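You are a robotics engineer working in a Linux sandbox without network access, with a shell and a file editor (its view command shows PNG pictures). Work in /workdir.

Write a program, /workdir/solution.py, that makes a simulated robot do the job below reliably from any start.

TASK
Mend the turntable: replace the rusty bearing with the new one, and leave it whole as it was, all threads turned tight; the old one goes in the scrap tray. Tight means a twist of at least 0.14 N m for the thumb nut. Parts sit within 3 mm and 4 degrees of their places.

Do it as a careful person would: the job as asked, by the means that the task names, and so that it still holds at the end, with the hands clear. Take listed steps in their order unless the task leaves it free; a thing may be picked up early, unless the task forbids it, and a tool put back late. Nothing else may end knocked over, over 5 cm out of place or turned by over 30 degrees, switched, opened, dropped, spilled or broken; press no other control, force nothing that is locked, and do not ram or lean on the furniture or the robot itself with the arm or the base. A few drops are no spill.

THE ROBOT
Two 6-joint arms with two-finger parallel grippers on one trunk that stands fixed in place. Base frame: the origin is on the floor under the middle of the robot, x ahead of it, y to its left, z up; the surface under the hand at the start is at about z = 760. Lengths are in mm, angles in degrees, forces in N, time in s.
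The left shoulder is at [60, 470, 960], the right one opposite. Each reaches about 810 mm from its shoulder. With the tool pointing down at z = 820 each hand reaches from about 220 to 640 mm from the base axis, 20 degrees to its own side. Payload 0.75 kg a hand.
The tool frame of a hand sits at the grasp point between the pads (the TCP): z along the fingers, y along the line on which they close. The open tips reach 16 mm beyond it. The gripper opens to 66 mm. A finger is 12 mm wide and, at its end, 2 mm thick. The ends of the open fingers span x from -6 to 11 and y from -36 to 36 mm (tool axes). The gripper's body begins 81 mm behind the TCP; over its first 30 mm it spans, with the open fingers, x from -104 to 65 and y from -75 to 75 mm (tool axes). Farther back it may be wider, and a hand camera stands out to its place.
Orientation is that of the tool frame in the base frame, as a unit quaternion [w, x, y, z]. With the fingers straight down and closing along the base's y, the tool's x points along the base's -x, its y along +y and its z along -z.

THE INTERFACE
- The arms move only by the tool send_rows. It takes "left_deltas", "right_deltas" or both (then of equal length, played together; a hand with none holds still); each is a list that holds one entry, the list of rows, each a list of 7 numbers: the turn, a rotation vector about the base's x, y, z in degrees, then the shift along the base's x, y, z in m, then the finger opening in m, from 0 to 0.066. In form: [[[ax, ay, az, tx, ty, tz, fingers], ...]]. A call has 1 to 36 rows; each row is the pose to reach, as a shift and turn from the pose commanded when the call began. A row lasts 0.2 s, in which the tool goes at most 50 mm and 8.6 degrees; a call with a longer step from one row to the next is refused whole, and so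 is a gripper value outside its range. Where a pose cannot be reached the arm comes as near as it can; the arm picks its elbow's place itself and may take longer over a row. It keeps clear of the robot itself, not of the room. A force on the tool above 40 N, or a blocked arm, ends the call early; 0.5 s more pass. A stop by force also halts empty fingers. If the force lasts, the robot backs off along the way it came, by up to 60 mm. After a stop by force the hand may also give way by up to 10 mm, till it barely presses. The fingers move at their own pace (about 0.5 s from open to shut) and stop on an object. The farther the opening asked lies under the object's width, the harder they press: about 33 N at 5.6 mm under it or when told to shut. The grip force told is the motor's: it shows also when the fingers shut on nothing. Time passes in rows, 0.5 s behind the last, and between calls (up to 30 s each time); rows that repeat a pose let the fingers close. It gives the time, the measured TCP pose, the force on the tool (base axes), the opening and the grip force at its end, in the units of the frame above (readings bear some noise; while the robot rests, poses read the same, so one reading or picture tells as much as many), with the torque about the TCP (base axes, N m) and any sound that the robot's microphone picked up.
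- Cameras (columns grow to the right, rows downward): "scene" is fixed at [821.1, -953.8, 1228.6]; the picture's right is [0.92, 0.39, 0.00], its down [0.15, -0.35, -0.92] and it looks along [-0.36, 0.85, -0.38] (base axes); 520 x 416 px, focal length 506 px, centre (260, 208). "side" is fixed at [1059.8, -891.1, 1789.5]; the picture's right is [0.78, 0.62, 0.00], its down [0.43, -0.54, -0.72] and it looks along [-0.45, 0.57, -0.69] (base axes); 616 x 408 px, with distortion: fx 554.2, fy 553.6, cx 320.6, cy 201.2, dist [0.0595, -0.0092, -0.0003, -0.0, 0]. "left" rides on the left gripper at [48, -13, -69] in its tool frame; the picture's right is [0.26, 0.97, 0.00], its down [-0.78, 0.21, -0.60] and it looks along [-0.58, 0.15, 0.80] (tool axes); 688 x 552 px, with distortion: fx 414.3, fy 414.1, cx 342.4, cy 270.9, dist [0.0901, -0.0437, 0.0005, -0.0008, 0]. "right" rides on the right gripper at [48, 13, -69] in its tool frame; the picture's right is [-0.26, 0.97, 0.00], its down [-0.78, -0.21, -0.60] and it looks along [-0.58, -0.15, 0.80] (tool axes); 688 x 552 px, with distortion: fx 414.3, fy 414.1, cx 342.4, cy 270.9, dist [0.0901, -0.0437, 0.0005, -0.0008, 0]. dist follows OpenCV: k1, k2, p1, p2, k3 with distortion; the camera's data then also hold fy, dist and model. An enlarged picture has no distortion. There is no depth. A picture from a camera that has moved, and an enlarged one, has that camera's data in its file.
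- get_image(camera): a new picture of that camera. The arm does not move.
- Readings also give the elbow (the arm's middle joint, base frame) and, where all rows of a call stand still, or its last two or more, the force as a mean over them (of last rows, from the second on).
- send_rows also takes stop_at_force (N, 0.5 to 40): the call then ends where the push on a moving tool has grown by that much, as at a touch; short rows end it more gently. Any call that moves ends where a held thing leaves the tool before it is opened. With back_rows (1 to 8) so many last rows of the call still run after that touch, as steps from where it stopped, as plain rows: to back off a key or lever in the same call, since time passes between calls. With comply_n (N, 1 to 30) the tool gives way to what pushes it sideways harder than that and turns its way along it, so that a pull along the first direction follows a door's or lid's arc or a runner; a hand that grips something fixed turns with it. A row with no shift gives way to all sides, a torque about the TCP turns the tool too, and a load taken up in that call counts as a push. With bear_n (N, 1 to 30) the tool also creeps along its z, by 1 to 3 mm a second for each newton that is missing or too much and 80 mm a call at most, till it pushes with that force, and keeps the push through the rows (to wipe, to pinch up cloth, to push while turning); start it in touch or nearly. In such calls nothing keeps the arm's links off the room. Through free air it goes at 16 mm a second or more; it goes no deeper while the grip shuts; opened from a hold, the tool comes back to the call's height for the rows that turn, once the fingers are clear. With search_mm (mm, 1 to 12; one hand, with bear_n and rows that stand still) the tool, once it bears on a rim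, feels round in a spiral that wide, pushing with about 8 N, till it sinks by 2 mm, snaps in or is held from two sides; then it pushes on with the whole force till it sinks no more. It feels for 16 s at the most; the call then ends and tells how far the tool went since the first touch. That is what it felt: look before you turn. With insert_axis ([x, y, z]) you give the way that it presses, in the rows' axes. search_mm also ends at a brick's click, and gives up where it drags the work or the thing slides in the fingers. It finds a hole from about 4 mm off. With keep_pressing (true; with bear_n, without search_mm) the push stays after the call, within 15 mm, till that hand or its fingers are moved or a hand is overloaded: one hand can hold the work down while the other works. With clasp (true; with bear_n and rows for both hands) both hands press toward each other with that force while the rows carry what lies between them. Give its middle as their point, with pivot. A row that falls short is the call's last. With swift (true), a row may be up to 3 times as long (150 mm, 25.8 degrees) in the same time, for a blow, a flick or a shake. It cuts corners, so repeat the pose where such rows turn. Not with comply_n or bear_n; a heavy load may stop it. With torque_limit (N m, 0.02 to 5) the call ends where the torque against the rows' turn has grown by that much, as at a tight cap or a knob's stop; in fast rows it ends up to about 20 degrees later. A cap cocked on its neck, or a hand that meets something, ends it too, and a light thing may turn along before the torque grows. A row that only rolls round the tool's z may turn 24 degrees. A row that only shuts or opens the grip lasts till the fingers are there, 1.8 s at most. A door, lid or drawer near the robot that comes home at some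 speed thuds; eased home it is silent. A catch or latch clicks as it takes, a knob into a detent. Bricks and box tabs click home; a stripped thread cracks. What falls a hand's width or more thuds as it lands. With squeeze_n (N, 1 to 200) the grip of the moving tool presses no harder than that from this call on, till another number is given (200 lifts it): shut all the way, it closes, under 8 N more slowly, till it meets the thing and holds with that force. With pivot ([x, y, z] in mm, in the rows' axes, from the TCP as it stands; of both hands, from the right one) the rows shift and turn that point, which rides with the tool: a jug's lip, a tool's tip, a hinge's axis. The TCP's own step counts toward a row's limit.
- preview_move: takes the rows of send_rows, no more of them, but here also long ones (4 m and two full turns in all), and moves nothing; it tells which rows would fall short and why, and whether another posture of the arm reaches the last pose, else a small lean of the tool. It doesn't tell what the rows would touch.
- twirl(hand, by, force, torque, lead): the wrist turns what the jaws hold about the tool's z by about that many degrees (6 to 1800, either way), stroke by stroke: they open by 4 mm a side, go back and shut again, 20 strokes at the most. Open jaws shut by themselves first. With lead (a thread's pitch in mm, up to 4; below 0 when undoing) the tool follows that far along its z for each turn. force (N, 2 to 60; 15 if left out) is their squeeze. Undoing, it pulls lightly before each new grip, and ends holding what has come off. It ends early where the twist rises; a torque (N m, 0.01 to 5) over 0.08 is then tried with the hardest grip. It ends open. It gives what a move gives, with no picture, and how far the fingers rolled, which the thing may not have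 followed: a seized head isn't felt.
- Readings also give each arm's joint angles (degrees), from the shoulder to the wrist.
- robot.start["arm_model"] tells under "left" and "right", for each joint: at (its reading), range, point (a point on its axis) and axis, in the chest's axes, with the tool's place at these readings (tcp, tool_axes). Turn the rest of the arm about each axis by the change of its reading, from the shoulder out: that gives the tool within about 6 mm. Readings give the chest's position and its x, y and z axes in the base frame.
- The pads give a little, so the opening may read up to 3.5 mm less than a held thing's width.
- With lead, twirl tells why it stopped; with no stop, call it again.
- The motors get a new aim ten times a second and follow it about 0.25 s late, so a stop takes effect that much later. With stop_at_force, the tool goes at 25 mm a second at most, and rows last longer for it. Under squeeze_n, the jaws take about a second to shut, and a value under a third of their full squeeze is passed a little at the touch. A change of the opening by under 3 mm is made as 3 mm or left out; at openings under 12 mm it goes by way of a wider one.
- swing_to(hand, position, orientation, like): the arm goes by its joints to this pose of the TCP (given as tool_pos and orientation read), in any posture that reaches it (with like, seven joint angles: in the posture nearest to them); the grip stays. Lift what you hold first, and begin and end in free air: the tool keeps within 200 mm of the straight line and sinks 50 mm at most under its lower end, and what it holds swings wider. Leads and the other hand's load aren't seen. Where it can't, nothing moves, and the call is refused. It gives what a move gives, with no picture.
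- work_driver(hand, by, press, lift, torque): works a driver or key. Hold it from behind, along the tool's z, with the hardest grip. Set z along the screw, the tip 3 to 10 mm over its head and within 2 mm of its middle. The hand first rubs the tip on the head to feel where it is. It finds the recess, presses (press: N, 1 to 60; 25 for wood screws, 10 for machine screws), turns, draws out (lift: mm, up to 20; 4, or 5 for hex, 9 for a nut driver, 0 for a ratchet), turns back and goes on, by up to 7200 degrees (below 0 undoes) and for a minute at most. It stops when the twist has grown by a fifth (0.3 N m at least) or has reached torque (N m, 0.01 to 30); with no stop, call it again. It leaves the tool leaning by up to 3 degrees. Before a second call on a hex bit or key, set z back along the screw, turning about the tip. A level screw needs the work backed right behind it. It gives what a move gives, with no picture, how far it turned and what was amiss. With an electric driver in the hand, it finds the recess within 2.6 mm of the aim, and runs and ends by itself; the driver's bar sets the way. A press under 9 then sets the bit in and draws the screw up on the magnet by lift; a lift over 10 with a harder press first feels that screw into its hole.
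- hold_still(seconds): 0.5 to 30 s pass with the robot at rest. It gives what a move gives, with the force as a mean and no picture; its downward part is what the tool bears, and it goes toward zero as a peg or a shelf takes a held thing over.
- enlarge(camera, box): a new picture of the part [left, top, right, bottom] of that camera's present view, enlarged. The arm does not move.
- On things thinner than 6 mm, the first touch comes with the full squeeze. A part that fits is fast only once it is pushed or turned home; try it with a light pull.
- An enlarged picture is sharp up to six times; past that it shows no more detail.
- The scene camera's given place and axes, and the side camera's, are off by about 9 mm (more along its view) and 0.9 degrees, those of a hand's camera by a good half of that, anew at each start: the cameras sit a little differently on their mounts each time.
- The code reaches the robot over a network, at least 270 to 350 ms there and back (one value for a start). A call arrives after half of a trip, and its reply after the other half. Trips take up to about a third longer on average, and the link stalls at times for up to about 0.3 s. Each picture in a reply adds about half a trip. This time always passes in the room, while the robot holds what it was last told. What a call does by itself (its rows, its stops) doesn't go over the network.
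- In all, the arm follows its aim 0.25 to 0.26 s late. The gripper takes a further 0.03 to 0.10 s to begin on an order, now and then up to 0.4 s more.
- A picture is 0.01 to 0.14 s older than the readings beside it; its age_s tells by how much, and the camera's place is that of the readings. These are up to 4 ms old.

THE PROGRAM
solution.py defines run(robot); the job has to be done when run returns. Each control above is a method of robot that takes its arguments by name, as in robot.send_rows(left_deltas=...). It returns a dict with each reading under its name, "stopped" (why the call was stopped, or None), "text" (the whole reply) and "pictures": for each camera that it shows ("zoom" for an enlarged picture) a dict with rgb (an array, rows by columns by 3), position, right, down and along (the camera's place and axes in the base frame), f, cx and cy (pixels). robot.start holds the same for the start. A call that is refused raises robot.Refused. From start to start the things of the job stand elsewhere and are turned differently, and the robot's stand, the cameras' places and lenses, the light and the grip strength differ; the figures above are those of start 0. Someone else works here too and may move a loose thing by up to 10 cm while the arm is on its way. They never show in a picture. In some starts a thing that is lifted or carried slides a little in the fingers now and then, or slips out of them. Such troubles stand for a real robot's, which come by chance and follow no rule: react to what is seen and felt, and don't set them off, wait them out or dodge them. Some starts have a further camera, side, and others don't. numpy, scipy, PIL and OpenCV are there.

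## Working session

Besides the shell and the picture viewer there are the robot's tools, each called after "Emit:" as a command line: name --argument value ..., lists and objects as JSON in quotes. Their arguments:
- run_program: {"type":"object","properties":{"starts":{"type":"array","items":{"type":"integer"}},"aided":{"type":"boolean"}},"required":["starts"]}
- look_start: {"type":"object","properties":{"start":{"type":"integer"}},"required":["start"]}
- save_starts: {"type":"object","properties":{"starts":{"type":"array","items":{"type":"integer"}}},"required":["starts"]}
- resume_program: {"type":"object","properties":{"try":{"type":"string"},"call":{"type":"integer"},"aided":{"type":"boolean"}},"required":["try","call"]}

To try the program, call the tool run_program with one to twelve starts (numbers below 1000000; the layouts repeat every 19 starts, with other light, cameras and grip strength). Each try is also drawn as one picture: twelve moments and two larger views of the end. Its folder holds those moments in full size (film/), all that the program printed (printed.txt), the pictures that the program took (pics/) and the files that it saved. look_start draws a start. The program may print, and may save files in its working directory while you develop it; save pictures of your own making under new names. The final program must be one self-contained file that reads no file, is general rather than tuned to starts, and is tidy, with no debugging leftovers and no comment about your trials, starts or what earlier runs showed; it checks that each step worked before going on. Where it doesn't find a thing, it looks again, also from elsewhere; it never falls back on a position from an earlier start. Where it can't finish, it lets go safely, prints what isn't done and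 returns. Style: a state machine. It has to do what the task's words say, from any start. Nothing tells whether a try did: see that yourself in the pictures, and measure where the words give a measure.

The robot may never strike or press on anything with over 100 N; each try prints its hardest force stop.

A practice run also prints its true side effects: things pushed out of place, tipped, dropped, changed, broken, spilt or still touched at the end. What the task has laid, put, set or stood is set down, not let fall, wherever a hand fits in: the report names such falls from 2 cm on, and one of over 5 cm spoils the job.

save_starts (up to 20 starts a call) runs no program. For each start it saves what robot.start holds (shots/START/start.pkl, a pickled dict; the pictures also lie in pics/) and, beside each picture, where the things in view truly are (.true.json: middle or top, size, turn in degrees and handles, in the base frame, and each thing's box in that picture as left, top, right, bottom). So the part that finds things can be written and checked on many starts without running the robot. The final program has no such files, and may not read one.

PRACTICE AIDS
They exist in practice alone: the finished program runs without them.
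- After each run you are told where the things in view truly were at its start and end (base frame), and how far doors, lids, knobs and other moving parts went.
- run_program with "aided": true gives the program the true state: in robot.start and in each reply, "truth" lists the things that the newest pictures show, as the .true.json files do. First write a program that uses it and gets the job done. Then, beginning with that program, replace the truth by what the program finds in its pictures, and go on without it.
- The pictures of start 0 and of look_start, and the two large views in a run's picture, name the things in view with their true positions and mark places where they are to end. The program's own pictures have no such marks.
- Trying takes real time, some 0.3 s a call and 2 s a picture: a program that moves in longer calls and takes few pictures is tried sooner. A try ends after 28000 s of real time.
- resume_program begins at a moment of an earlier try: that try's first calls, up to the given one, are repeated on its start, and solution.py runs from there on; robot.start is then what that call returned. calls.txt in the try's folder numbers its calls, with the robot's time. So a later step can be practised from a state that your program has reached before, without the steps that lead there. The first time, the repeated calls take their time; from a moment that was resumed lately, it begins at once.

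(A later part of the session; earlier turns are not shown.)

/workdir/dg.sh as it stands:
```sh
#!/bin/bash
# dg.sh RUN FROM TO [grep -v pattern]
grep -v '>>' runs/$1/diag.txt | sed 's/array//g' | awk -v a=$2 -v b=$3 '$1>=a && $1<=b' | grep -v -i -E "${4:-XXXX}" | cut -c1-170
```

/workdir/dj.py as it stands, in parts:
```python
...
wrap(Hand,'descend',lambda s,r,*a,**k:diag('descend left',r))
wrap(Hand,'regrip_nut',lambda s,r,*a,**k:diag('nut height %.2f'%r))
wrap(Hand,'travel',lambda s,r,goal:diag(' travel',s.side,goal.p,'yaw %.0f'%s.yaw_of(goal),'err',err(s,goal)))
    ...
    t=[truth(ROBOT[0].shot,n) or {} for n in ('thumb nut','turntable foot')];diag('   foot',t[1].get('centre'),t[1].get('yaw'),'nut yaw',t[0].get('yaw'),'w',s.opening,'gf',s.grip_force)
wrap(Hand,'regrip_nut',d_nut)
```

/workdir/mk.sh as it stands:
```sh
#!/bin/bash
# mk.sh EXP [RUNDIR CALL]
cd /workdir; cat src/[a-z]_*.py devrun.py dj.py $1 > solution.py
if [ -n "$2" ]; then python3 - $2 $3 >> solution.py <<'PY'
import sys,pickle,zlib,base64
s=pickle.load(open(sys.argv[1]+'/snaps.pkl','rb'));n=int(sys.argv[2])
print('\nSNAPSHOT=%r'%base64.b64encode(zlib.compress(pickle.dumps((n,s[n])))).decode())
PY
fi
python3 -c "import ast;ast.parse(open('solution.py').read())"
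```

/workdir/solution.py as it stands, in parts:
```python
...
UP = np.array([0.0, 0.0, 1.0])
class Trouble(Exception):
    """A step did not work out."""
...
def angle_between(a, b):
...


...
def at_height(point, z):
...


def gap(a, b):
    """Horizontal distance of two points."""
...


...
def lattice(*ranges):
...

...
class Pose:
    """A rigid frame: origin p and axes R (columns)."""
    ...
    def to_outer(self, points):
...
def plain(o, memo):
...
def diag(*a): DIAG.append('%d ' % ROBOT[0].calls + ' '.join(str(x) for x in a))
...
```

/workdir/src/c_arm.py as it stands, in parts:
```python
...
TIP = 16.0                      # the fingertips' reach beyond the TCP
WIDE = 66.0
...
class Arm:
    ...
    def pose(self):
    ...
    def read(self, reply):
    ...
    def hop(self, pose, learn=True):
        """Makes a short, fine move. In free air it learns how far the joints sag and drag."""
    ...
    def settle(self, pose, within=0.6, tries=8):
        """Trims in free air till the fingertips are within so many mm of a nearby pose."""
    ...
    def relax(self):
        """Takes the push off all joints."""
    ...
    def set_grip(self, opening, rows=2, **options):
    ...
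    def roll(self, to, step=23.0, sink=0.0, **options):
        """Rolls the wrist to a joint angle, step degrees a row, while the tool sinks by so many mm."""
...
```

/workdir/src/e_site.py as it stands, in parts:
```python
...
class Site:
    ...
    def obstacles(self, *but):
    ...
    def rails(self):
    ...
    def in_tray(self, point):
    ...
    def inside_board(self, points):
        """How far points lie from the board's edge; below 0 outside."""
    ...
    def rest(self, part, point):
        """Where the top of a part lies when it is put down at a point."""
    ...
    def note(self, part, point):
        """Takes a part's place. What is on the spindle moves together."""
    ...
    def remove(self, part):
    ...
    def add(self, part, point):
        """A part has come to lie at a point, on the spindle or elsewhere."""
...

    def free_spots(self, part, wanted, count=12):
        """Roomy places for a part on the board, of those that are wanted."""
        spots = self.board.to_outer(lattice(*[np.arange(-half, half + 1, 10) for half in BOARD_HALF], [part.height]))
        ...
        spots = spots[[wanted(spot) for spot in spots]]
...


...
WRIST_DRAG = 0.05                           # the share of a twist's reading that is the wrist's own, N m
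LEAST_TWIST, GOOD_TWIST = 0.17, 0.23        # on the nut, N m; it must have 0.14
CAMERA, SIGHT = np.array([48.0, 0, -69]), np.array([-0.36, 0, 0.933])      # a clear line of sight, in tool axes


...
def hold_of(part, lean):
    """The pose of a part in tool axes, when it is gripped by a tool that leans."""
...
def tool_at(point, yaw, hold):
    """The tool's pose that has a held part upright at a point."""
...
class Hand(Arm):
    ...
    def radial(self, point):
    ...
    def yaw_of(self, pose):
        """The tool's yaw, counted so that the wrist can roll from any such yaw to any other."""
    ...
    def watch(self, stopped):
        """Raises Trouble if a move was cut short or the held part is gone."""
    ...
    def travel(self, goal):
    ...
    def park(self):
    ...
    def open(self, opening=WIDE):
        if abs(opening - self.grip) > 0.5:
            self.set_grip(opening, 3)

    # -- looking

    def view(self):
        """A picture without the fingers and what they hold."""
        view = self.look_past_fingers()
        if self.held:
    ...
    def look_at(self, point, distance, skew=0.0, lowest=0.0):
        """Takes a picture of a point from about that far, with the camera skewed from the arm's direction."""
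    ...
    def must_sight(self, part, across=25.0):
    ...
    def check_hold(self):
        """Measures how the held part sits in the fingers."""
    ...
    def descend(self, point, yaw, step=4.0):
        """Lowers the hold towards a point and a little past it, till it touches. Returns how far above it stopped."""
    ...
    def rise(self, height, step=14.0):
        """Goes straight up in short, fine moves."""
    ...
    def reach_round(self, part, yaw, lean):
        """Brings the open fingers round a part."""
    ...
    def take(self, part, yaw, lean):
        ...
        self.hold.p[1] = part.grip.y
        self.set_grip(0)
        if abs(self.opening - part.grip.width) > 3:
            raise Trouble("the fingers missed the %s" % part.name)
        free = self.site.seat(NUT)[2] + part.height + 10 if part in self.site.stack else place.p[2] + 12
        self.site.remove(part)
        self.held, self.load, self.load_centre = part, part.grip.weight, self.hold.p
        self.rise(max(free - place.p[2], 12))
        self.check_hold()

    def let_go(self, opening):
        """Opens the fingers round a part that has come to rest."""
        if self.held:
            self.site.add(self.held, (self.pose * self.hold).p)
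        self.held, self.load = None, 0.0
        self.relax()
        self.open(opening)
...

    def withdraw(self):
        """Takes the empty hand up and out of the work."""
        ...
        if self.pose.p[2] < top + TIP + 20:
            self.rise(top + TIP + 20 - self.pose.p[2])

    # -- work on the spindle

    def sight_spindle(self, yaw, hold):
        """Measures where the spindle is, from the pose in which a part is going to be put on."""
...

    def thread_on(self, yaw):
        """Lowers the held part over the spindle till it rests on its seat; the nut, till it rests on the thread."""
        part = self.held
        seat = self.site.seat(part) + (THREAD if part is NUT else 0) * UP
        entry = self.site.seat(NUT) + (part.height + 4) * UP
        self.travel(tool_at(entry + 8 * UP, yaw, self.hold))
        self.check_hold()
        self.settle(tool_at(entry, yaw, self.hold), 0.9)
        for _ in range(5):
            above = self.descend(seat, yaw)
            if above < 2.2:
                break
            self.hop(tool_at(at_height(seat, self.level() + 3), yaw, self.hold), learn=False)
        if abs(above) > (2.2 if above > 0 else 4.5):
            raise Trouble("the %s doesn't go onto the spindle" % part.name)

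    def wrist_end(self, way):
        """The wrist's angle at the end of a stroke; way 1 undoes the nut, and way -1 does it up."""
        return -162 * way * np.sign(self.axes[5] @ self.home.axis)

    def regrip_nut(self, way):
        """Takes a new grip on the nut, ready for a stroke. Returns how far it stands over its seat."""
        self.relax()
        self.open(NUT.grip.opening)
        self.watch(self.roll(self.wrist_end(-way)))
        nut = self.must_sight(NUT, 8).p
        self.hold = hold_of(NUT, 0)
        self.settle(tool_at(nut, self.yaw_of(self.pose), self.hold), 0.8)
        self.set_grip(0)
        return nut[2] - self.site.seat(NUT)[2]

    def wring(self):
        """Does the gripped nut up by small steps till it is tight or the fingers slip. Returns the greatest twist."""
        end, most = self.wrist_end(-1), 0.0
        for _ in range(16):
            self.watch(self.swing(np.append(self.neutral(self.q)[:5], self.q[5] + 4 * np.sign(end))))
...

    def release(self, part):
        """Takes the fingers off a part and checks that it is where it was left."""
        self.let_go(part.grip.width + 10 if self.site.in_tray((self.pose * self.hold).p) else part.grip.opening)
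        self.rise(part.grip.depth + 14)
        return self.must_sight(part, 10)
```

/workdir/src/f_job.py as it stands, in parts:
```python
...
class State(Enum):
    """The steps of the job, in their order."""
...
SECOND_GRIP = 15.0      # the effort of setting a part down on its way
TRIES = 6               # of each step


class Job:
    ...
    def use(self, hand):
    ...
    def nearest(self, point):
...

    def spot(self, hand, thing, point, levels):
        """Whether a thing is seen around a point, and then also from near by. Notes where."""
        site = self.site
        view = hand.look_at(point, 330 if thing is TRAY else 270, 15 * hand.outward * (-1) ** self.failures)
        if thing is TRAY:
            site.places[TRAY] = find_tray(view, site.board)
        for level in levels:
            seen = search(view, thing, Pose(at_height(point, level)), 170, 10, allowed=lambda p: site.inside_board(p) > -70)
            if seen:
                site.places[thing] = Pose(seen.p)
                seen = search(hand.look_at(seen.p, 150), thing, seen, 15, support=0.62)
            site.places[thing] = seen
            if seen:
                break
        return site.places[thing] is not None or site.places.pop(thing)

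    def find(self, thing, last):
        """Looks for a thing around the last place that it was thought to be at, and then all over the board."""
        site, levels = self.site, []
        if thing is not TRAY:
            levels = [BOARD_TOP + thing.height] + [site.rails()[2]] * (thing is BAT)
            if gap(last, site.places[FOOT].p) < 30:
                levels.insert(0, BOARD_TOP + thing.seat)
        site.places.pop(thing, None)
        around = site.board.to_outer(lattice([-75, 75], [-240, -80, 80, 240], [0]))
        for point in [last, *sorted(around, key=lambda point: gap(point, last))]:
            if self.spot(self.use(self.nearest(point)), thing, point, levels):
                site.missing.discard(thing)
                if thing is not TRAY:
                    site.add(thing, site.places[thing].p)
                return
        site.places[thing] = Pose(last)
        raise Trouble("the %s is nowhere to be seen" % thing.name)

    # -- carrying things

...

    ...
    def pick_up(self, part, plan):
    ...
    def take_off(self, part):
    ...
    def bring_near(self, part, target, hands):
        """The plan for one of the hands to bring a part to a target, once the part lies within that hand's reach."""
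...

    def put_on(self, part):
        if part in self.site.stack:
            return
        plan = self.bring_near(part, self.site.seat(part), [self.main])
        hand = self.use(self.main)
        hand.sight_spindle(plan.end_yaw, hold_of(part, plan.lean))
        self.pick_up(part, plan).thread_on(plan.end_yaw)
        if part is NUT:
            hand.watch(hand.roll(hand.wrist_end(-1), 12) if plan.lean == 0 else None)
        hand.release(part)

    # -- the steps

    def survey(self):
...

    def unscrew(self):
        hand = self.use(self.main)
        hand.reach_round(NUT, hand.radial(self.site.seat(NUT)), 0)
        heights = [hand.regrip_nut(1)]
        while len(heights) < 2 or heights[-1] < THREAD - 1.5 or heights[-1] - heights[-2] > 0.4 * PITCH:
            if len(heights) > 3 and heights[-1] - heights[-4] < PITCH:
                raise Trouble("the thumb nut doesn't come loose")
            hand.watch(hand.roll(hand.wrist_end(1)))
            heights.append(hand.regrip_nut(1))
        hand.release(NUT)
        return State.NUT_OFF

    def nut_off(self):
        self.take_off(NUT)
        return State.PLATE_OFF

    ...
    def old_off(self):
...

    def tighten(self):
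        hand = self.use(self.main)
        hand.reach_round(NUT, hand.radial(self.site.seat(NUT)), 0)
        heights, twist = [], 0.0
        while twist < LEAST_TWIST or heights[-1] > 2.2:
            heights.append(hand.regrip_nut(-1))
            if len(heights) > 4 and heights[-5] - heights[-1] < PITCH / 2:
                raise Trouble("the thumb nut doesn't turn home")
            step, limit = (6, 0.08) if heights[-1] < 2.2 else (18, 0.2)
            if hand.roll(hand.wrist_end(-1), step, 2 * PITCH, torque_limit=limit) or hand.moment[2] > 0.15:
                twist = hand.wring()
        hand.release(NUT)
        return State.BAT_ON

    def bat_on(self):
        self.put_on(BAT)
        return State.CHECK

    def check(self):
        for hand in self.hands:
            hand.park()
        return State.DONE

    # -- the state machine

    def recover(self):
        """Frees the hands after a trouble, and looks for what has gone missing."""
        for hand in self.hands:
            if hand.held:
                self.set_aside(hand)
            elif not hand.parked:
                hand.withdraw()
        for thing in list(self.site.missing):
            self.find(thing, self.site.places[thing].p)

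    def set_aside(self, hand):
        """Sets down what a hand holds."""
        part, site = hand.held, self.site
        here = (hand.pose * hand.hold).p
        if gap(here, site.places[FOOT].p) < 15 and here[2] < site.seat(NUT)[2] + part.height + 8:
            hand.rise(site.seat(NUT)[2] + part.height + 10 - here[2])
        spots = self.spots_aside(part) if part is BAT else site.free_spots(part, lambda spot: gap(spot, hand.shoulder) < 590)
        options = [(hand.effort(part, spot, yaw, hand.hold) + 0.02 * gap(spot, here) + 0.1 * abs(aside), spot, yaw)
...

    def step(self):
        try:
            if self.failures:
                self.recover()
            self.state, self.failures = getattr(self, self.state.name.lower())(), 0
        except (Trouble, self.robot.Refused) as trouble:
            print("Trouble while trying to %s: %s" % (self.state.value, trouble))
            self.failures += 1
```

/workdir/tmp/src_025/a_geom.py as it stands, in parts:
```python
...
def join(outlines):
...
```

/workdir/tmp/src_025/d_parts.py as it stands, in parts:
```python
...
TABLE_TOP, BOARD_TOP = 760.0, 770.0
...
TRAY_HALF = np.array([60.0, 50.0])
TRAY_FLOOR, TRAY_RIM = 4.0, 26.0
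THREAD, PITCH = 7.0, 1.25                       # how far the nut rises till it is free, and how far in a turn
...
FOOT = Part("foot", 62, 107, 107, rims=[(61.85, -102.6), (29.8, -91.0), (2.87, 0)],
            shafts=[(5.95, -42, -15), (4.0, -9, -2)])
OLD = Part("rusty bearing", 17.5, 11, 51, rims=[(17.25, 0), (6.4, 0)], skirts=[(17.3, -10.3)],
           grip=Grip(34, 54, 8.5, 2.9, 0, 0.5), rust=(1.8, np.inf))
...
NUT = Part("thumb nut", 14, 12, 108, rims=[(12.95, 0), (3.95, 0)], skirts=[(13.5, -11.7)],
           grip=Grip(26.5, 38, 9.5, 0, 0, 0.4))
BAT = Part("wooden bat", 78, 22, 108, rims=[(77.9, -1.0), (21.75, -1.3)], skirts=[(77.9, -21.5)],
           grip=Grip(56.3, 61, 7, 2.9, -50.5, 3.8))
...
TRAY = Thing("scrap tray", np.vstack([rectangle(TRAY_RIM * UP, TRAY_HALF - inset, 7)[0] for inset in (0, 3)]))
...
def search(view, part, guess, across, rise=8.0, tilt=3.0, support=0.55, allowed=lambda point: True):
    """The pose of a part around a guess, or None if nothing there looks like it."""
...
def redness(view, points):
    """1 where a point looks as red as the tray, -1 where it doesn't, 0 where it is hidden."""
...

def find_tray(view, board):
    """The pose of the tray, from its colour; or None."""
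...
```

```bash
cd /workdir
for r in 025_start0 025_start1 025_start3 025_start4; do echo "## $r"; grep -v '>>' runs/$r/diag.txt | grep -B7 ' took ' | grep -E 'HOP|took|hold' | sed 's/array//g' | awk '/HOP/{match($0,/err \[[^]]*\]/); split(substr($0,RSTART+5,RLENGTH-6),a," "); printf "%s ", a[3]} /took/{print "<-",$3,$4,$5,$6}' ; done; ./dg.sh 025_start3 370 440 'hop|fits|travel' | head -30
```

```text
## 025_start0
-0.43 -0.86 0.57 1.35 1.26 <- wooden bat left e10
-0.91 -1.79 -2.57 <- thumb nut left e7
-2.1 -1.36 -1.22 -1.7 -1.72 <- plate left e4 lean
-1.29 -1.19 -1.53 -0.99 -0.68 <- rusty bearing left e38
0.45 -0.12 -1.19 <- rusty bearing right e22
0.93 -0.54 -1.79 <- new bearing left e20
1.25 0.64 5.6 <- plate left e4 lean
0.43 0.17 5.38 <- thumb nut left e5
0.82 0.25 5.18 <- wooden bat left e10
## 025_start1
-0.24 -1.95 -0.6 -0.33 -0.01 <- wooden bat left e5
-0.61 -1.48 -0.87 0.11 <- thumb nut left e1
-1.03 -0.59 -0.72 0.75 0.77 <- plate left e0 lean
-0.09 0.1 -0.64 0.14 0.17 <- rusty bearing left e38
0.25 -0.48 -2.35 <- rusty bearing right e22
-1.16 -0.46 -4.13 <- new bearing left e16
0.08 -0.44 4.14 <- plate left e0 lean
-0.52 0.26 4.6 <- thumb nut left e1
-0.89 -1.37 1.31 <- wooden bat left e5
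## 025_start3
-1.76 -1.52 0.31 0.34 1.02 <- wooden bat left e11
-0.15 -0.66 -0.59 <- thumb nut left e1
-2.25 -1.07 -1.03 -0.51 -0.38 <- plate left e0 lean
-1.04 -1.32 -1.63 -0.87 -0.91 <- rusty bearing left e30
-0.39 -0.76 -0.72 <- rusty bearing right e14
0.07 -0.1 0.99 <- new bearing right e34
-1.78 0.41 -1.79 <- new bearing left e1
0.79 -0.78 4.51 <- plate left e0 lean
-0.29 -0.26 4.4 <- thumb nut left e3
-1.02 -0.83 1.93 <- wooden bat left e10
## 025_start4
-0.37 -0.22 2.28 2.59 2.22 <- wooden bat left e4
0.26 0.02 0.15 <- thumb nut left e3
-0.22 0.45 0.5 0.63 0.92 <- plate left e1 lean
0.94 0.7 0.8 1.1 1.27 <- rusty bearing left e37
0.97 -0.08 -1.4 <- new bearing left e7
-0.26 -0.25 1.07 <- plate left e1 lean
0.33 -0.52 4.51 <- thumb nut left e2
-0.82 -0.42 2.95 <- wooden bat left e4
380 descend left 0.014281573729931551
385 sight left plate [364.99  57.71 865.03] ax [ 0.01 -0.03] d [ 8.99 -1.29  0.03] true (([356.,  59., 865.]), 0)
385 ===== NUT_ON
388 sight left plate [364.97  57.93 864.99] ax [-0.01  0.03] d [ 8.97 -1.07 -0.01] true (([356.,  59., 865.]), 0)
391 sight left thumb nut [267.88 297.25 781.28] ax [-0.74  1.  ] d [ 7.88  0.25 -0.72] true (([260., 297., 782.]), 0)
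393 sight left thumb nut NONE d None true (([271., 243., 782.]), 0)
393 ===== NUT_ON
402 sight left plate [364.97  58.13 865.03] ax [ 0.01 -0.01] d [ 8.97 -0.87  0.03] true (([356.,  59., 865.]), 0)
405 sight left thumb nut [279.39 243.63 781.1 ] ax [-1.21 -0.07] d [ 8.39  0.63 -0.9 ] true (([271., 243., 782.]), 0)
407 sight left thumb nut [279.64 243.79 782.22] ax [-0.52  0.01] d [8.64 0.79 0.22] true (([271., 243., 782.]), 0)
416 hold thumb nut [-0.55 -0.08  5.84] ax [ 0.03 -0.17] world ax [-0.6   0.64] d [ 8.07  0.32 -0.72] true (([273., 242., 800.]), 1) w 26.3
416 took thumb nut left e3 lean 0 yaw -15 to [364.97  57.93 878.  ] -45
420 hold thumb nut [-0.54 -0.04  5.75] ax [-0.26 -0.46] world ax [ 0.12 -0.63] d [ 8.61 -1.08 -0.64] true (([357.,  60., 902.]), 0) w 26.3
425 descend left -0.07580862959662227
426   roll (12,) J6 -161.4 lead -0.60 M [0.31 0.29 0.05] Fz 15.7 None
431 sight left thumb nut [363.89  58.43 884.03] ax [-0.63 -1.1 ] d [ 7.89 -0.57 -0.97] true (([356.,  59., 885.]), 0)
431 ===== TIGHTEN
433 sight left thumb nut [365.27  57.5  882.04] ax [-1.59  2.26] d [ 9.27 -1.5  -2.96] true (([356.,  59., 885.]), 0)
435 sight left thumb nut [364.85  58.16 884.81] ax [0.36 0.57] d [ 8.85 -0.84 -0.19] true (([356.,  59., 885.]), 0)
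```

```bash
cd /workdir && cat dev.py; for r in 025_start0 025_start1 025_start3 025_start4; do grep ' sight ' runs/$r/diag.txt | grep -v NONE | python3 -c "
import sys,re,numpy as np,collections
D=collections.defaultdict(list)
for l in sys.stdin:
    m=re.search(r'sight (\w+) ([a-z ]+) \[(.*?)\] ax \[(.*?)\] d \[(.*?)\]',l)
    if m: D[m[2]].append([float(m[5].split()[2]),np.hypot(*map(float,m[4].split()))])
print(' | '.join('%s dz %.1f..%.1f tilt<%.1f'%(k[:5],np.min(v,0)[0],np.max(v,0)[0],np.max(v,0)[1]) for k,v in D.items()))
"; done
```

```text
import glob,pickle,json,os
for f in sorted(glob.glob('/workdir/src/[a-f]_*.py')): exec(compile(open(f).read(),f,'exec'))
np.set_printoptions(suppress=True,precision=2,linewidth=200)
def picture(f):
    p=json.load(open(f[:-4]+'.json'));p['rgb']=cv2.imread(f)[...,::-1].copy();return p
def pics(run): return sorted(glob.glob(run+'/pics/*.png'),key=lambda f:int(os.path.basename(f).split('_')[0]))
def loadrun(run):
    L=pickle.load(open(run+'/log.pkl','rb'));P=[e for e in L if e['kind']=='pic'];F=[f for f in pics(run) if '/000_' not in f]
    for e,f in zip(P,F): e['file']=f;e['view']=View(picture(f))
    return L,P
def draw(view,ptsets,out=None,gamma=0.8,scale=1):
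    im=(255*(view.rgb[...,::-1]/255)**gamma).astype(np.uint8).copy();im[view.hidden>0]//=2
    im=cv2.resize(im,None,fx=scale,fy=scale,interpolation=cv2.INTER_CUBIC)
    for k,P in enumerate(ptsets):
        for u in (view.pixels(P)+0.5)*scale-0.5: cv2.circle(im,(int(u[0]*16),int(u[1]*16)),14,[(0,255,0),(255,0,255),(255,255,0)][k%3],-1,cv2.LINE_AA,4)
    if out: cv2.imwrite(out,im)
    return im
def tile(ims,cols,out,w=None):
    if w: ims=[cv2.resize(i,(w,int(i.shape[0]*w/i.shape[1])),interpolation=cv2.INTER_AREA) for i in ims]
    H=max(i.shape[0] for i in ims);W=max(i.shape[1] for i in ims);M=np.zeros((H*((len(ims)+cols-1)//cols),W*cols,3),np.uint8)
    for k,i in enumerate(ims): M[k//cols*H:k//cols*H+i.shape[0],k%cols*W:k%cols*W+i.shape[1]]=i
    cv2.imwrite(out,M)
def views_of(run,test=lambda e:True):
    L,P=loadrun(run);out=[]
    for e in P:
        v=e['view'];v.pose=Pose(*e['cam']);v.mount=Pose(*e['mount']);v.opening=e['w'];v.e=e
        if test(e):
            for h in finger_hulls(e['w']): v.hide(v.mount.to_inner(h))
            out.append(v)
    T={t['name']:t for t in L[0]['r'].get('truth') or []}
    return out,T
class FakeRobot:
    def __init__(s,start): s.start=start
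def arm_of(run,side,cls=None,*a):
    L=pickle.load(open(run+'/log.pkl','rb'));st=dict(L[0]['r']);st['pictures']={k:picture(run+'/pics/000_%s.png'%k) for k in('left','right')}
    return (cls or Arm)(FakeRobot(st),side,*a)
woode dz -0.1..1.1 tilt<0.3 | thumb dz -0.5..2.5 tilt<0.9 | plate dz -0.0..0.8 tilt<0.2 | rusty dz -0.7..1.3 tilt<3.5 | foot dz -0.0..0.0 tilt<0.1 | new b dz -3.8..-0.4 tilt<1.1
woode dz -0.3..0.4 tilt<0.6 | thumb dz -1.5..1.8 tilt<1.7 | plate dz -0.0..0.4 tilt<0.4 | rusty dz -0.5..1.3 tilt<2.2 | foot dz 0.0..0.0 tilt<0.1 | new b dz -3.8..-0.4 tilt<1.6
woode dz -1.6..0.3 tilt<0.6 | thumb dz -3.0..1.5 tilt<5.5 | plate dz -0.0..0.6 tilt<0.4 | rusty dz -0.4..1.4 tilt<3.7 | new b dz -2.4..0.4 tilt<2.9 | foot dz -0.0..0.1 tilt<0.2
woode dz -1.8..0.1 tilt<0.4 | thumb dz -1.9..3.0 tilt<3.1 | plate dz -1.0..0.3 tilt<0.3 | rusty dz -0.1..0.6 tilt<0.8 | foot dz 0.0..0.1 tilt<0.1 | new b dz -3.1..-2.5 tilt<3.6
```

```bash
cd /workdir && python3 - <<'EOF'
import re
def sub(path, old, new, count=1):
    s=open(path).read()
    assert s.count(old)>=1, (path, old)
    assert count!=1 or s.count(old)==1, (path, old, s.count(old))
    open(path,'w').write(s.replace(old,new))
C,D,E,F=['src/'+n for n in ('c_arm.py','d_parts.py','e_site.py','f_job.py')]

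# ---- parts
sub(D,'''def find_tray(view, board):''','''def tray_is_at(view, tray):
    floor = tray.to_outer(lattice(*[np.arange(10 - half, half - 9, 10) for half in TRAY_HALF], [TRAY_FLOOR]))
    red = redness(view, floor)
    return red.sum() > 0.75 * np.abs(red).sum()


def find_tray(view, board):''')

# ---- site, hand
sub(E,'''LEAST_TWIST, GOOD_TWIST = 0.17, 0.23        # on the nut, N m; it must have 0.14
''','''LEAST_TWIST, GOOD_TWIST = 0.17, 0.23        # on the nut, N m; it must have 0.14
LIGHT, FIRM = 5.0, 200.0                    # squeezes, N; a light one spins the nut but can't drag the turntable
''')
sub(E,'''            self.set_grip(opening, 3)
''','''            self.set_grip(opening, 3)

    def shut(self, part, squeeze=FIRM):
        self.set_grip(0, squeeze_n=squeeze)
        if abs(self.opening - part.grip.width) > 3:
            raise Trouble("the fingers missed the %s" % part.name)
''')
sub(E,'''        self.set_grip(0)
        if abs(self.opening - part.grip.width) > 3:
            raise Trouble("the fingers missed the %s" % part.name)
        free =''','''        self.shut(part)
        free =''')
sub(E,'''        self.site.remove(part)
        self.held, self.load, self.load_centre = part, part.grip.weight, self.hold.p
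        self.rise(max(free - place.p[2], 12))
        self.check_hold()
''','''        self.site.remove(part)
        self.held, self.load, self.load_centre = part, part.grip.weight, self.hold.p
        self.rise(12)
        if self.level() - place.p[2] < 5:
            self.descend(place.p, yaw)
            self.release(part)
            raise Trouble("the %s is held fast" % part.name)
        if free > self.level() + 2:
            self.rise(free - self.level())
        self.check_hold()
''')
sub(E,'''        self.check_hold()
        self.travel(tool_at(point + 12 * UP, yaw, self.hold))''','''        if self.site.in_tray(point) and not tray_is_at(self.view(), self.site.places[TRAY]):
            self.site.missing.add(TRAY)
            raise Trouble("the %s is not where it was" % TRAY.name)
        self.check_hold()
        self.travel(tool_at(point + 12 * UP, yaw, self.hold))''')
sub(E,'''            self.rise(top + TIP + 20 - self.pose.p[2])
''','''            self.rise(top + TIP + 20 - self.pose.p[2])
        self.open()
''')
s=open(E).read()
a=s.index('    def thread_on(self, yaw):');b=s.index('    def wring(self):')
s=s[:a]+'''    def thread_on(self, yaw):
        """Lowers the held part over the spindle till it rests on its seat; the nut, till it rests on the thread."""
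        part = self.held
        seat = self.site.seat(part) + (THREAD if part is NUT else 0) * UP
        entry = self.site.seat(NUT) + (part.height + 4) * UP
        self.travel(tool_at(entry + 8 * UP, yaw, self.hold))
        for _ in range(2):
            self.check_hold()
            self.settle(tool_at(entry, yaw, self.hold), 0.9)
            for _ in range(4):
                above = self.descend(seat, yaw)
                if above < 2.2:
                    break
                self.watch(self.hop(tool_at(at_height(seat, self.level() + 3), yaw, self.hold), learn=False))
            if -4.5 < above < 2.2:
                return
            self.rise(entry[2] + 6 - self.level())
        raise Trouble("the %s doesn't go onto the spindle" % part.name)

    def wrist_end(self, way):
        """The wrist's angle at the end of a stroke; way 1 undoes the nut, and way -1 does it up."""
        return -162 * way * np.sign(self.axes[5] @ self.home.axis)

    def wind_back(self, way):
        """Lets go of the nut and rolls back for a new stroke. Returns how far the nut stands over its seat."""
        self.relax()
        self.open(NUT.grip.opening)
        self.watch(self.roll(self.wrist_end(-way)))
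        return self.must_sight(NUT, 8).p[2] - self.site.seat(NUT)[2]

    def grip_nut(self, squeeze):
        self.settle(tool_at(self.site.places[NUT].p, self.yaw_of(self.pose), self.hold), 0.8)
        self.shut(NUT, squeeze)

'''+s[b:]
open(E,'w').write(s)

# ---- job
sub(F,'''TRIES = 6               # of each step
''','''TRIES, STEPS = 6, 45    # of each step, and of all together
STROKES = 22            # on the nut, at the most
PLAY = 3.0              # how far a part may seem to be off its seat, mm or degrees
''')
s=open(F).read()
a=s.index('    def spot(self');b=s.index('    # -- carrying things')
s=s[:a]+'''    def spot(self, hand, thing, point, levels):
        """The pose of a thing, if it is seen around a point and then also from near by."""
        site = self.site
        view = hand.look_at(point, 330 if thing is TRAY else 270, 15 * hand.outward * (-1) ** self.failures)
        if thing is TRAY:
            return find_tray(view, site.board)
        for level in levels:
            seen = search(view, thing, Pose(at_height(point, level)), 170, 10, allowed=lambda p: site.inside_board(p) > -70)
            if seen:
                site.places[thing] = Pose(seen.p)
                seen = search(hand.look_at(seen.p, 150), thing, seen, 15, support=0.62)
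            if seen:
                return seen
        return None

    def find(self, thing, last):
        """Looks for a thing around the last place that it was thought to be at, and then all over the board."""
        site, levels = self.site, []
        if thing is not TRAY:
            levels = [BOARD_TOP + thing.height] + [site.rails()[2]] * (thing is BAT)
            if gap(last, site.places[FOOT].p) < 30:
                levels = [*np.arange(BOARD_TOP + thing.seat, site.seat(NUT)[2] + thing.height, 20), *levels]
        around = site.board.to_outer(lattice([-75, 75], [-240, -80, 80, 240], [0]))
        for point in [last, *sorted(around, key=lambda point: gap(point, last))]:
            hand = next((hand for hand in self.hands if hand.held), self.nearest(point))
            seen = gap(hand.shoulder, point) < 800 and self.spot(self.use(hand), thing, point, levels)
            if seen:
                return site.found(thing, seen)
        raise Trouble("the %s is nowhere to be seen" % thing.name)

'''+s[b:]
a=s.index('    def put_on(self');b=s.index('    # -- the steps')
s=s[:a]+'''    def put_on(self, part):
        """Puts a part on the spindle and checks that it sits right; if it doesn't, it comes off again."""
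        hand, site = self.main, self.site
        if part not in site.stack:
            plan = self.bring_near(part, site.seat(part), [hand])
            self.use(hand).sight_spindle(plan.end_yaw, hold_of(part, plan.lean))
            self.pick_up(part, plan).thread_on(plan.end_yaw)
            hand.release(part)
        if not any(self.use(hand).sees_seated(part, skew) for skew in (0, 40)):
            self.take_off(part)
            raise Trouble("the %s doesn't sit right" % part.name)

'''+s[b:]
a=s.index('    def unscrew(self');b=s.index('    def nut_off')
s=s[:a]+'''    def unscrew(self):
        """Turns the nut till two strokes have raised it no further."""
        hand, heights = self.use(self.main), []
        hand.reach_round(NUT, hand.radial(self.site.seat(NUT)), 0)
        for _ in range(STROKES):
            heights.append(hand.wind_back(1))
            if len(heights) > 2 and min(heights[-3:]) > THREAD - 1.5 and heights[-1] - heights[-3] < 0.8 * PITCH:
                hand.release(NUT)
                return State.NUT_OFF
            running = len(heights) > 1 and heights[-1] - heights[-2] > PITCH / 2 and heights[-1] > heights[0] + PITCH / 2
            hand.grip_nut(LIGHT if running else FIRM)
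            hand.watch(hand.roll(hand.wrist_end(1)))
        raise Trouble("the thumb nut doesn't come loose")

'''+s[b:]
a=s.index('    def tighten(self');b=s.index('    def bat_on')
s=s[:a]+'''    def tighten(self):
        """Spins the nut down with a light grip till it stalls on its seat, and then wrings it tight."""
        hand, before = self.use(self.main), np.inf
        hand.reach_round(NUT, hand.radial(self.site.seat(NUT)), 0)
        for _ in range(STROKES):
            height = hand.wind_back(-1)
            stalled, before = before - height < PITCH / 2, height
            if stalled and height < PLAY:
                hand.grip_nut(FIRM)
                if hand.wring() > LEAST_TWIST:
                    hand.release(NUT)
                    return State.BAT_ON
                before = np.inf
            else:
                hand.grip_nut(2.5 * LIGHT if stalled else LIGHT)
                hand.watch(hand.roll(hand.wrist_end(-1), sink=PITCH))
        self.state = State.UNSCREW
        raise Trouble("the thumb nut doesn't turn home")

'''+s[b:]
sub_from=s.index('    def check(self');b=s.index('    # -- the state machine')
s=s[:sub_from]+'''    def check(self):
        """Looks once more that the rusty bearing lies in the tray, and takes the hands away."""
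        site = self.site
        for thing in (TRAY, OLD):
            self.find(thing, site.places[thing].p)
        if not site.in_tray(site.places[OLD].p):
            self.old_off()
            return State.CHECK
        for hand in self.hands:
            hand.park()
        return State.DONE

'''+s[b:]
a=s.index('    def recover(self');b=s.index('    def set_aside')
s=s[:a]+'''    def recover(self):
        """After a trouble: looks for what has gone missing, and frees the hands."""
        for hand in self.hands:
            if not hand.parked:
                hand.withdraw()
        for thing in list(self.site.missing):
            self.find(thing, self.site.places[thing].p)
        for hand in self.hands:
            if hand.held:
                self.set_aside(hand)

'''+s[b:]
s=s.replace('''        if gap(here, site.places[FOOT].p) < 15 and here[2] < site.seat(NUT)[2] + part.height + 8:
            hand.rise(site.seat(NUT)[2] + part.height + 10 - here[2])
''','')
a=s.index('    def step(self')
s=s[:a]+'''    def step(self):
        try:
            if self.failures:
                self.recover()
            self.state, self.failures = getattr(self, self.state.name.lower())(), 0
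        except (Trouble, self.robot.Refused) as trouble:
            print("Trouble while trying to %s: %s" % (self.state.value, trouble))
            self.failures += 1

    def give_up(self):
        """Sets down what is held, takes the hands away and tells what is left to do."""
        for hand in sorted(self.hands, key=lambda hand: hand.parked):
            for action in (hand.withdraw, lambda: hand.held and self.set_aside(hand), hand.lay_down, hand.withdraw, hand.park):
                try:
                    action()
                except (Trouble, self.robot.Refused) as trouble:
                    print("Trouble while letting go: %s" % trouble)
        steps = list(State)
        print("Not done: %s." % "; ".join(step.value for step in steps[steps.index(self.state):-1]))

    def run(self):
        for _ in range(STEPS):
            self.step()
            if self.state is State.DONE:
                return print("The turntable is mended, and the rusty bearing is in the scrap tray.")
            if self.failures >= TRIES:
                break
        self.give_up()
'''
open(F,'w').write(s)

sub(E,'''    def free_spots(self''','''    def found(self, thing, pose):
        """A thing has been found anew. If it is still on the spindle, the whole turntable is there."""
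        if thing is TRAY:
            self.places[TRAY] = pose
            self.missing.discard(TRAY)
        elif thing in self.stack and pose.p[2] > BOARD_TOP + thing.seat - 8:
            self.note(thing, pose.p)
        else:
            self.add(thing, pose.p)

    def free_spots(self''')
s=open(E).read()
a=s.index('    def withdraw(self');b=s.index('    # -- work on the spindle')
s=s[:a]+'''    def release(self, part):
        """Takes the fingers off a part and checks that it is where it was left."""
        self.let_go(part.grip.width + 10 if self.site.in_tray((self.pose * self.hold).p) else part.grip.opening)
        self.rise(part.grip.depth + 14)
        self.must_sight(part, 10)

    def lay_down(self):
        """Sets down what is held right where the hand is."""
        if self.held:
            self.descend(self.site.rest(self.held, (self.pose * self.hold).p), self.yaw_of(self.pose))
            self.let_go(self.held.grip.opening)

    def withdraw(self):
        """Takes the hand straight up out of the work, with what it holds."""
        self.relax()
        lowest = self.level() - self.held.height if self.held else self.pose.p[2] - TIP
        if not self.held and self.grip == 0:
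            self.open(min(self.opening + 8, WIDE))
        near = self.site.obstacles()
        top = near[np.linalg.norm(near[:, :2] - self.pose.p[:2], axis=1) < 70, 2].max(initial=BOARD_TOP)
        if lowest < top + 20:
            self.rise(top + 20 - lowest)
        if not self.held:
            self.open()

'''+s[b:]
s=s[:s.rindex('\n    def release(self, part):')]
s=s.replace('''    def wrist_end(self''','''    def sees_seated(self, part, skew):
        """Whether a look shows a part level on its seat; the nut, on its thread."""
        self.open()
        self.look_at(self.site.seat(part), 100 + part.radius, skew)
        seen = self.must_sight(part, 10)
        above = seen.p[2] - self.site.seat(part)[2] - (THREAD if part is NUT else 0)
        return above < PLAY and (part.radius < 50 or angle_between(seen.axis, UP) < PLAY)

    def wrist_end(self''')
s=s.replace('''LIGHT, FIRM = 5.0''','''PLAY = 3.0                                  # how far a part may seem to be off its seat, mm or degrees
LIGHT, FIRM = 5.0''')
open(E,'w').write(s)
sub(F,'''PLAY = 3.0              # how far a part may seem to be off its seat, mm or degrees
''','')
EOF
sed -i "s/wrap(Hand,'regrip_nut',lambda/wrap(Hand,'wind_back',lambda/; s/wrap(Hand,'regrip_nut',d_nut)/wrap(Hand,'wind_back',d_nut)/" dj.py
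cat > e14.py <<'EOF'
def main(robot):
    J=STATE.get('J') or Job(robot);STATE['J']=J;marks=[];step=Job.step
    def step2(self):
        SNAPS[robot.calls]=plain(STATE,{});marks.append('%s@%d'%(J.state.name,robot.calls));diag('=====',J.state.name);step(self)
    Job.step=step2
    try: J.run()
    finally: diag(*marks)
EOF
./mk.sh e14.py && python3 -m pyflakes solution.py 2>/dev/null | head; sed -n '/def take(self/,/def sight_spindle/p' src/e_site.py
```

```text
    def take(self, part, yaw, lean):
        """Grips a part and lifts it free."""
        self.reach_round(part, yaw, lean)
        place = Pose(self.site.places[part].p, turn([0, 0, yaw]))
        self.hold = self.pose.inverse() * place
        self.hold.p[1] = part.grip.y
        self.shut(part)
        free = self.site.seat(NUT)[2] + part.height + 10 if part in self.site.stack else place.p[2] + 12
        self.site.remove(part)
        self.held, self.load, self.load_centre = part, part.grip.weight, self.hold.p
        self.rise(12)
        if self.level() - place.p[2] < 5:
            self.descend(place.p, yaw)
            self.release(part)
            raise Trouble("the %s is held fast" % part.name)
        if free > self.level() + 2:
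            self.rise(free - self.level())
        self.check_hold()

    def let_go(self, opening):
        """Opens the fingers round a part that has come to rest."""
        if self.held:
            self.site.add(self.held, (self.pose * self.hold).p)
        self.held, self.load = None, 0.0
        self.relax()
        self.open(opening)

    def put(self, point, yaw):
        """Sets the held part down at a point and lifts the hand off it."""
        part = self.held
        self.travel(tool_at(point + (30 + self.site.in_tray(point) * TRAY_RIM) * UP, yaw, self.hold))
        if self.site.in_tray(point) and not tray_is_at(self.view(), self.site.places[TRAY]):
            self.site.missing.add(TRAY)
            raise Trouble("the %s is not where it was" % TRAY.name)
        self.check_hold()
        self.travel(tool_at(point + 12 * UP, yaw, self.hold))
        self.settle(tool_at(point + 7 * UP, yaw, self.hold), 1.5)
        if self.descend(point, yaw) > 6:
            self.rise(25)
            raise Trouble("something lies in the way of the %s" % part.name)
        self.release(part)

    def release(self, part):
        """Takes the fingers off a part and checks that it is where it was left."""
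        self.let_go(part.grip.width + 10 if self.site.in_tray((self.pose * self.hold).p) else part.grip.opening)
        self.rise(part.grip.depth + 14)
        self.must_sight(part, 10)

    def lay_down(self):
        """Sets down what is held right where the hand is."""
        if self.held:
            self.descend(self.site.rest(self.held, (self.pose * self.hold).p), self.yaw_of(self.pose))
            self.let_go(self.held.grip.opening)

    def withdraw(self):
        """Takes the hand straight up out of the work, with what it holds."""
        self.relax()
        lowest = self.level() - self.held.height if self.held else self.pose.p[2] - TIP
        if not self.held and self.grip == 0:
            self.open(min(self.opening + 8, WIDE))
        near = self.site.obstacles()
        top = near[np.linalg.norm(near[:, :2] - self.pose.p[:2], axis=1) < 70, 2].max(initial=BOARD_TOP)
        if lowest < top + 20:
            self.rise(top + 20 - lowest)
        if not self.held:
            self.open()

    # -- work on the spindle

    def sight_spindle(self, yaw, hold):
```

```bash
cd /workdir && python3 - <<'EOF'
p='src/f_job.py';s=open(p).read()
s=s.replace('''        raise Trouble("the %s is nowhere to be seen" % thing.name)''','''        site.places[thing] = Pose(last)
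        raise Trouble("the %s is nowhere to be seen" % thing.name)''')
open(p,'w').write(s)
EOF
./mk.sh e14.py; cp -r src tmp/src_027
```

```text
(no output)
```

Emit:
run_program --starts '[5,6,7,8,9,10]' --aided true

```text
start 5: the program ran to its end; ended at 801 s after 554 calls; force stops 0; side effects: none; picture: runs/027_start5/film.png
truly, at the start (base frame, mm): turntable foot middle [336.0, 39.0, 824.0], turned -147.0 degrees; new bearing middle [330.0, -101.0, 776.0], turned 15.0 degrees; turntable plate middle [336.0, 39.0, 843.0], turned -147.0 degrees; wooden bat middle [336.0, 39.0, 867.0], turned -147.0 degrees; thumb nut middle [336.0, 39.0, 872.0], turned -147.0 degrees; rusty bearing middle [336.0, 39.0, 816.0], turned -147.0 degrees; whirler scrap top [414.0, -170.0, 774.0], turned -92.0 degrees; repair board middle [360.0, 57.0, 778.0], turned -92.0 degrees; scrap tray middle [414.0, -170.0, 783.0], turned -92.0 degrees; phone middle [609.0, 283.0, 765.0], turned -126.0 degrees; painted plate middle [649.0, -18.0, 771.0], turned -90.0 degrees; turntable leaflet middle [352.0, -547.0, 893.0], turned -88.0 degrees
truly, at the end (base frame, mm): turntable foot middle [335.0, 39.0, 824.0], turned -147.0 degrees; new bearing middle [335.0, 38.0, 816.0], turned 14.0 degrees; turntable plate middle [335.0, 39.0, 843.0], turned -146.0 degrees; wooden bat middle [336.0, 39.0, 867.0], turned -146.0 degrees; thumb nut middle [335.0, 39.0, 872.0], turned -96.0 degrees; rusty bearing middle [414.0, -170.0, 780.0], turned -131.0 degrees; whirler scrap top [415.0, -169.0, 774.0], turned -92.0 degrees; scrap tray middle [415.0, -169.0, 783.0], turned -92.0 degrees; turntable leaflet middle [352.0, -547.0, 893.0], turned -88.0 degrees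; repair board middle [360.0, 57.0, 778.0], turned -92.0 degrees
The turntable is mended, and the rusty bearing is in the scrap tray.

start 6: the program ran to its end; ended at 813 s after 573 calls; force stops 0; side effects: none; picture: runs/027_start6/film.png
truly, at the start (base frame, mm): turntable foot middle [434.0, 106.0, 824.0], turned -99.0 degrees; new bearing middle [339.0, -79.0, 776.0], turned 154.0 degrees; turntable plate middle [434.0, 106.0, 843.0], turned -99.0 degrees; wooden bat middle [434.0, 106.0, 867.0], turned -99.0 degrees; thumb nut middle [434.0, 106.0, 872.0], turned -99.0 degrees; rusty bearing middle [434.0, 106.0, 816.0], turned -99.0 degrees; whirler scrap top [478.0, -68.0, 774.0], turned 94.0 degrees; scrap tray middle [478.0, -68.0, 783.0], turned 94.0 degrees; repair board middle [410.0, 36.0, 778.0], turned -93.0 degrees; phone middle [659.0, 283.0, 765.0], turned -126.0 degrees; painted plate middle [699.0, -18.0, 771.0], turned -90.0 degrees
truly, at the end (base frame, mm): turntable foot middle [434.0, 106.0, 824.0], turned -100.0 degrees; new bearing middle [434.0, 106.0, 816.0], turned 161.0 degrees; turntable plate middle [434.0, 106.0, 843.0], turned -99.0 degrees; wooden bat middle [433.0, 107.0, 867.0], turned -100.0 degrees; thumb nut middle [434.0, 106.0, 872.0], turned -72.0 degrees; rusty bearing middle [477.0, -65.0, 780.0], turned -100.0 degrees; whirler scrap top [478.0, -68.0, 774.0], turned 94.0 degrees; turntable leaflet middle [375.0, -510.0, 893.0], turned -92.0 degrees
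The turntable is mended, and the rusty bearing is in the scrap tray.

start 7: the program ran to its end; ended at 806 s after 577 calls; force stops 0; side effects: none; picture: runs/027_start7/film.png
truly, at the start (base frame, mm): turntable foot middle [372.0, 39.0, 824.0], turned -84.0 degrees; new bearing middle [494.0, -50.0, 776.0], turned -99.0 degrees; turntable plate middle [372.0, 39.0, 843.0], turned -84.0 degrees; wooden bat middle [372.0, 39.0, 867.0], turned -84.0 degrees; thumb nut middle [372.0, 39.0, 872.0], turned -84.0 degrees; rusty bearing middle [372.0, 39.0, 816.0], turned -84.0 degrees; whirler scrap top [476.0, -158.0, 774.0], turned -90.0 degrees; scrap tray middle [476.0, -158.0, 783.0], turned -90.0 degrees; repair board middle [418.0, 68.0, 778.0], turned -90.0 degrees; painted plate middle [699.0, -18.0, 771.0], turned -90.0 degrees
truly, at the end (base frame, mm): turntable foot middle [371.0, 39.0, 824.0], turned -85.0 degrees; new bearing middle [371.0, 38.0, 816.0], turned -131.0 degrees; turntable plate middle [372.0, 39.0, 843.0], turned -88.0 degrees; wooden bat middle [372.0, 39.0, 867.0], turned -81.0 degrees; thumb nut middle [371.0, 39.0, 872.0], turned -85.0 degrees; rusty bearing middle [476.0, -158.0, 780.0], turned -68.0 degrees; whirler scrap top [477.0, -157.0, 774.0], turned -90.0 degrees; turntable leaflet middle [385.0, -535.0, 893.0], turned -87.0 degrees
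The turntable is mended, and the rusty bearing is in the scrap tray.

start 8: the program ran to its end; ended at 962 s after 662 calls; force stops 0; side effects: none; picture: runs/027_start8/film.png
truly, at the start (base frame, mm): turntable foot middle [434.0, 73.0, 824.0], turned -108.0 degrees; new bearing middle [374.0, -150.0, 776.0], turned -100.0 degrees; turntable plate middle [434.0, 73.0, 843.0], turned -108.0 degrees; wooden bat middle [434.0, 73.0, 867.0], turned -108.0 degrees; thumb nut middle [434.0, 73.0, 872.0], turned -108.0 degrees; rusty bearing middle [434.0, 73.0, 816.0], turned -108.0 degrees; whirler scrap top [462.0, -177.0, 774.0], turned -90.0 degrees; scrap tray middle [462.0, -177.0, 783.0], turned -90.0 degrees; repair board middle [401.0, 47.0, 778.0], turned -90.0 degrees
truly, at the end (base frame, mm): turntable foot middle [421.0, 40.0, 824.0], turned -132.0 degrees; new bearing middle [420.0, 40.0, 816.0], turned -114.0 degrees; turntable plate middle [421.0, 41.0, 843.0], turned -123.0 degrees; wooden bat middle [421.0, 41.0, 867.0], turned -109.0 degrees; thumb nut middle [421.0, 40.0, 872.0], turned 177.0 degrees; rusty bearing middle [460.0, -175.0, 780.0], turned -105.0 degrees; whirler scrap top [463.0, -177.0, 774.0], turned -90.0 degrees; turntable leaflet middle [374.0, -554.0, 893.0], turned -89.0 degrees; scrap tray middle [463.0, -177.0, 783.0], turned -90.0 degrees
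Trouble while trying to tighten the thumb nut: the thumb nut is not where it was
Trouble while trying to tighten the thumb nut: the left arm was stopped: stopped in row 15 (left hand): the held thing left the tool; the commanded pose is now the measured one
The turntable is mended, and the rusty bearing is in the scrap tray.

start 9: the program ran to its end; ended at 792 s after 563 calls; force stops 0; side effects: none; picture: runs/027_start9/film.png
truly, at the start (base frame, mm): turntable foot middle [367.0, 71.0, 824.0], turned -93.0 degrees; new bearing middle [352.0, -70.0, 776.0], turned -5.0 degrees; turntable plate middle [367.0, 71.0, 843.0], turned -93.0 degrees; wooden bat middle [367.0, 71.0, 867.0], turned -93.0 degrees; thumb nut middle [367.0, 71.0, 872.0], turned -93.0 degrees; whirler scrap top [465.0, -159.0, 774.0], turned -91.0 degrees; scrap tray middle [465.0, -159.0, 783.0], turned -91.0 degrees; repair board middle [409.0, 67.0, 778.0], turned -91.0 degrees; painted plate middle [699.0, -18.0, 771.0], turned -90.0 degrees
truly, at the end (base frame, mm): turntable foot middle [361.0, 70.0, 824.0], turned -99.0 degrees; new bearing middle [361.0, 70.0, 816.0], turned -10.0 degrees; turntable plate middle [361.0, 70.0, 843.0], turned -98.0 degrees; wooden bat middle [362.0, 70.0, 867.0], turned -94.0 degrees; thumb nut middle [361.0, 70.0, 872.0], turned -145.0 degrees; rusty bearing middle [464.0, -159.0, 780.0], turned -63.0 degrees; whirler scrap top [465.0, -159.0, 774.0], turned -91.0 degrees; turntable leaflet middle [386.0, -528.0, 893.0], turned -95.0 degrees
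The turntable is mended, and the rusty bearing is in the scrap tray.

start 10: the program ran to its end; ended at 816 s after 576 calls; force stops 0; side effects: none; picture: runs/027_start10/film.png
truly, at the start (base frame, mm): turntable foot middle [374.0, 111.0, 824.0], turned -118.0 degrees; new bearing middle [341.0, -71.0, 776.0], turned 42.0 degrees; turntable plate middle [374.0, 111.0, 843.0], turned -118.0 degrees; wooden bat middle [374.0, 111.0, 867.0], turned -118.0 degrees; thumb nut middle [374.0, 111.0, 872.0], turned -118.0 degrees; rusty bearing middle [374.0, 111.0, 816.0], turned -118.0 degrees; whirler scrap top [473.0, -86.0, 774.0], turned -89.0 degrees; scrap tray middle [473.0, -86.0, 783.0], turned -89.0 degrees; repair board middle [409.0, 138.0, 778.0], turned -89.0 degrees; turntable leaflet middle [394.0, -446.0, 893.0], turned -89.0 degrees
truly, at the end (base frame, mm): turntable foot middle [374.0, 111.0, 824.0], turned -117.0 degrees; new bearing middle [374.0, 110.0, 816.0], turned 45.0 degrees; turntable plate middle [375.0, 111.0, 843.0], turned -118.0 degrees; wooden bat middle [376.0, 110.0, 867.0], turned -117.0 degrees; thumb nut middle [374.0, 111.0, 872.0], turned -149.0 degrees; rusty bearing middle [471.0, -87.0, 780.0], turned -116.0 degrees; whirler scrap top [473.0, -85.0, 774.0], turned -89.0 degrees; turntable leaflet middle [394.0, -446.0, 893.0], turned -89.0 degrees; repair board middle [409.0, 138.0, 778.0], turned -89.0 degrees
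Trouble while trying to fit the new bearing: the new bearing slipped out of the fingers
The turntable is mended, and the rusty bearing is in the scrap tray.
```

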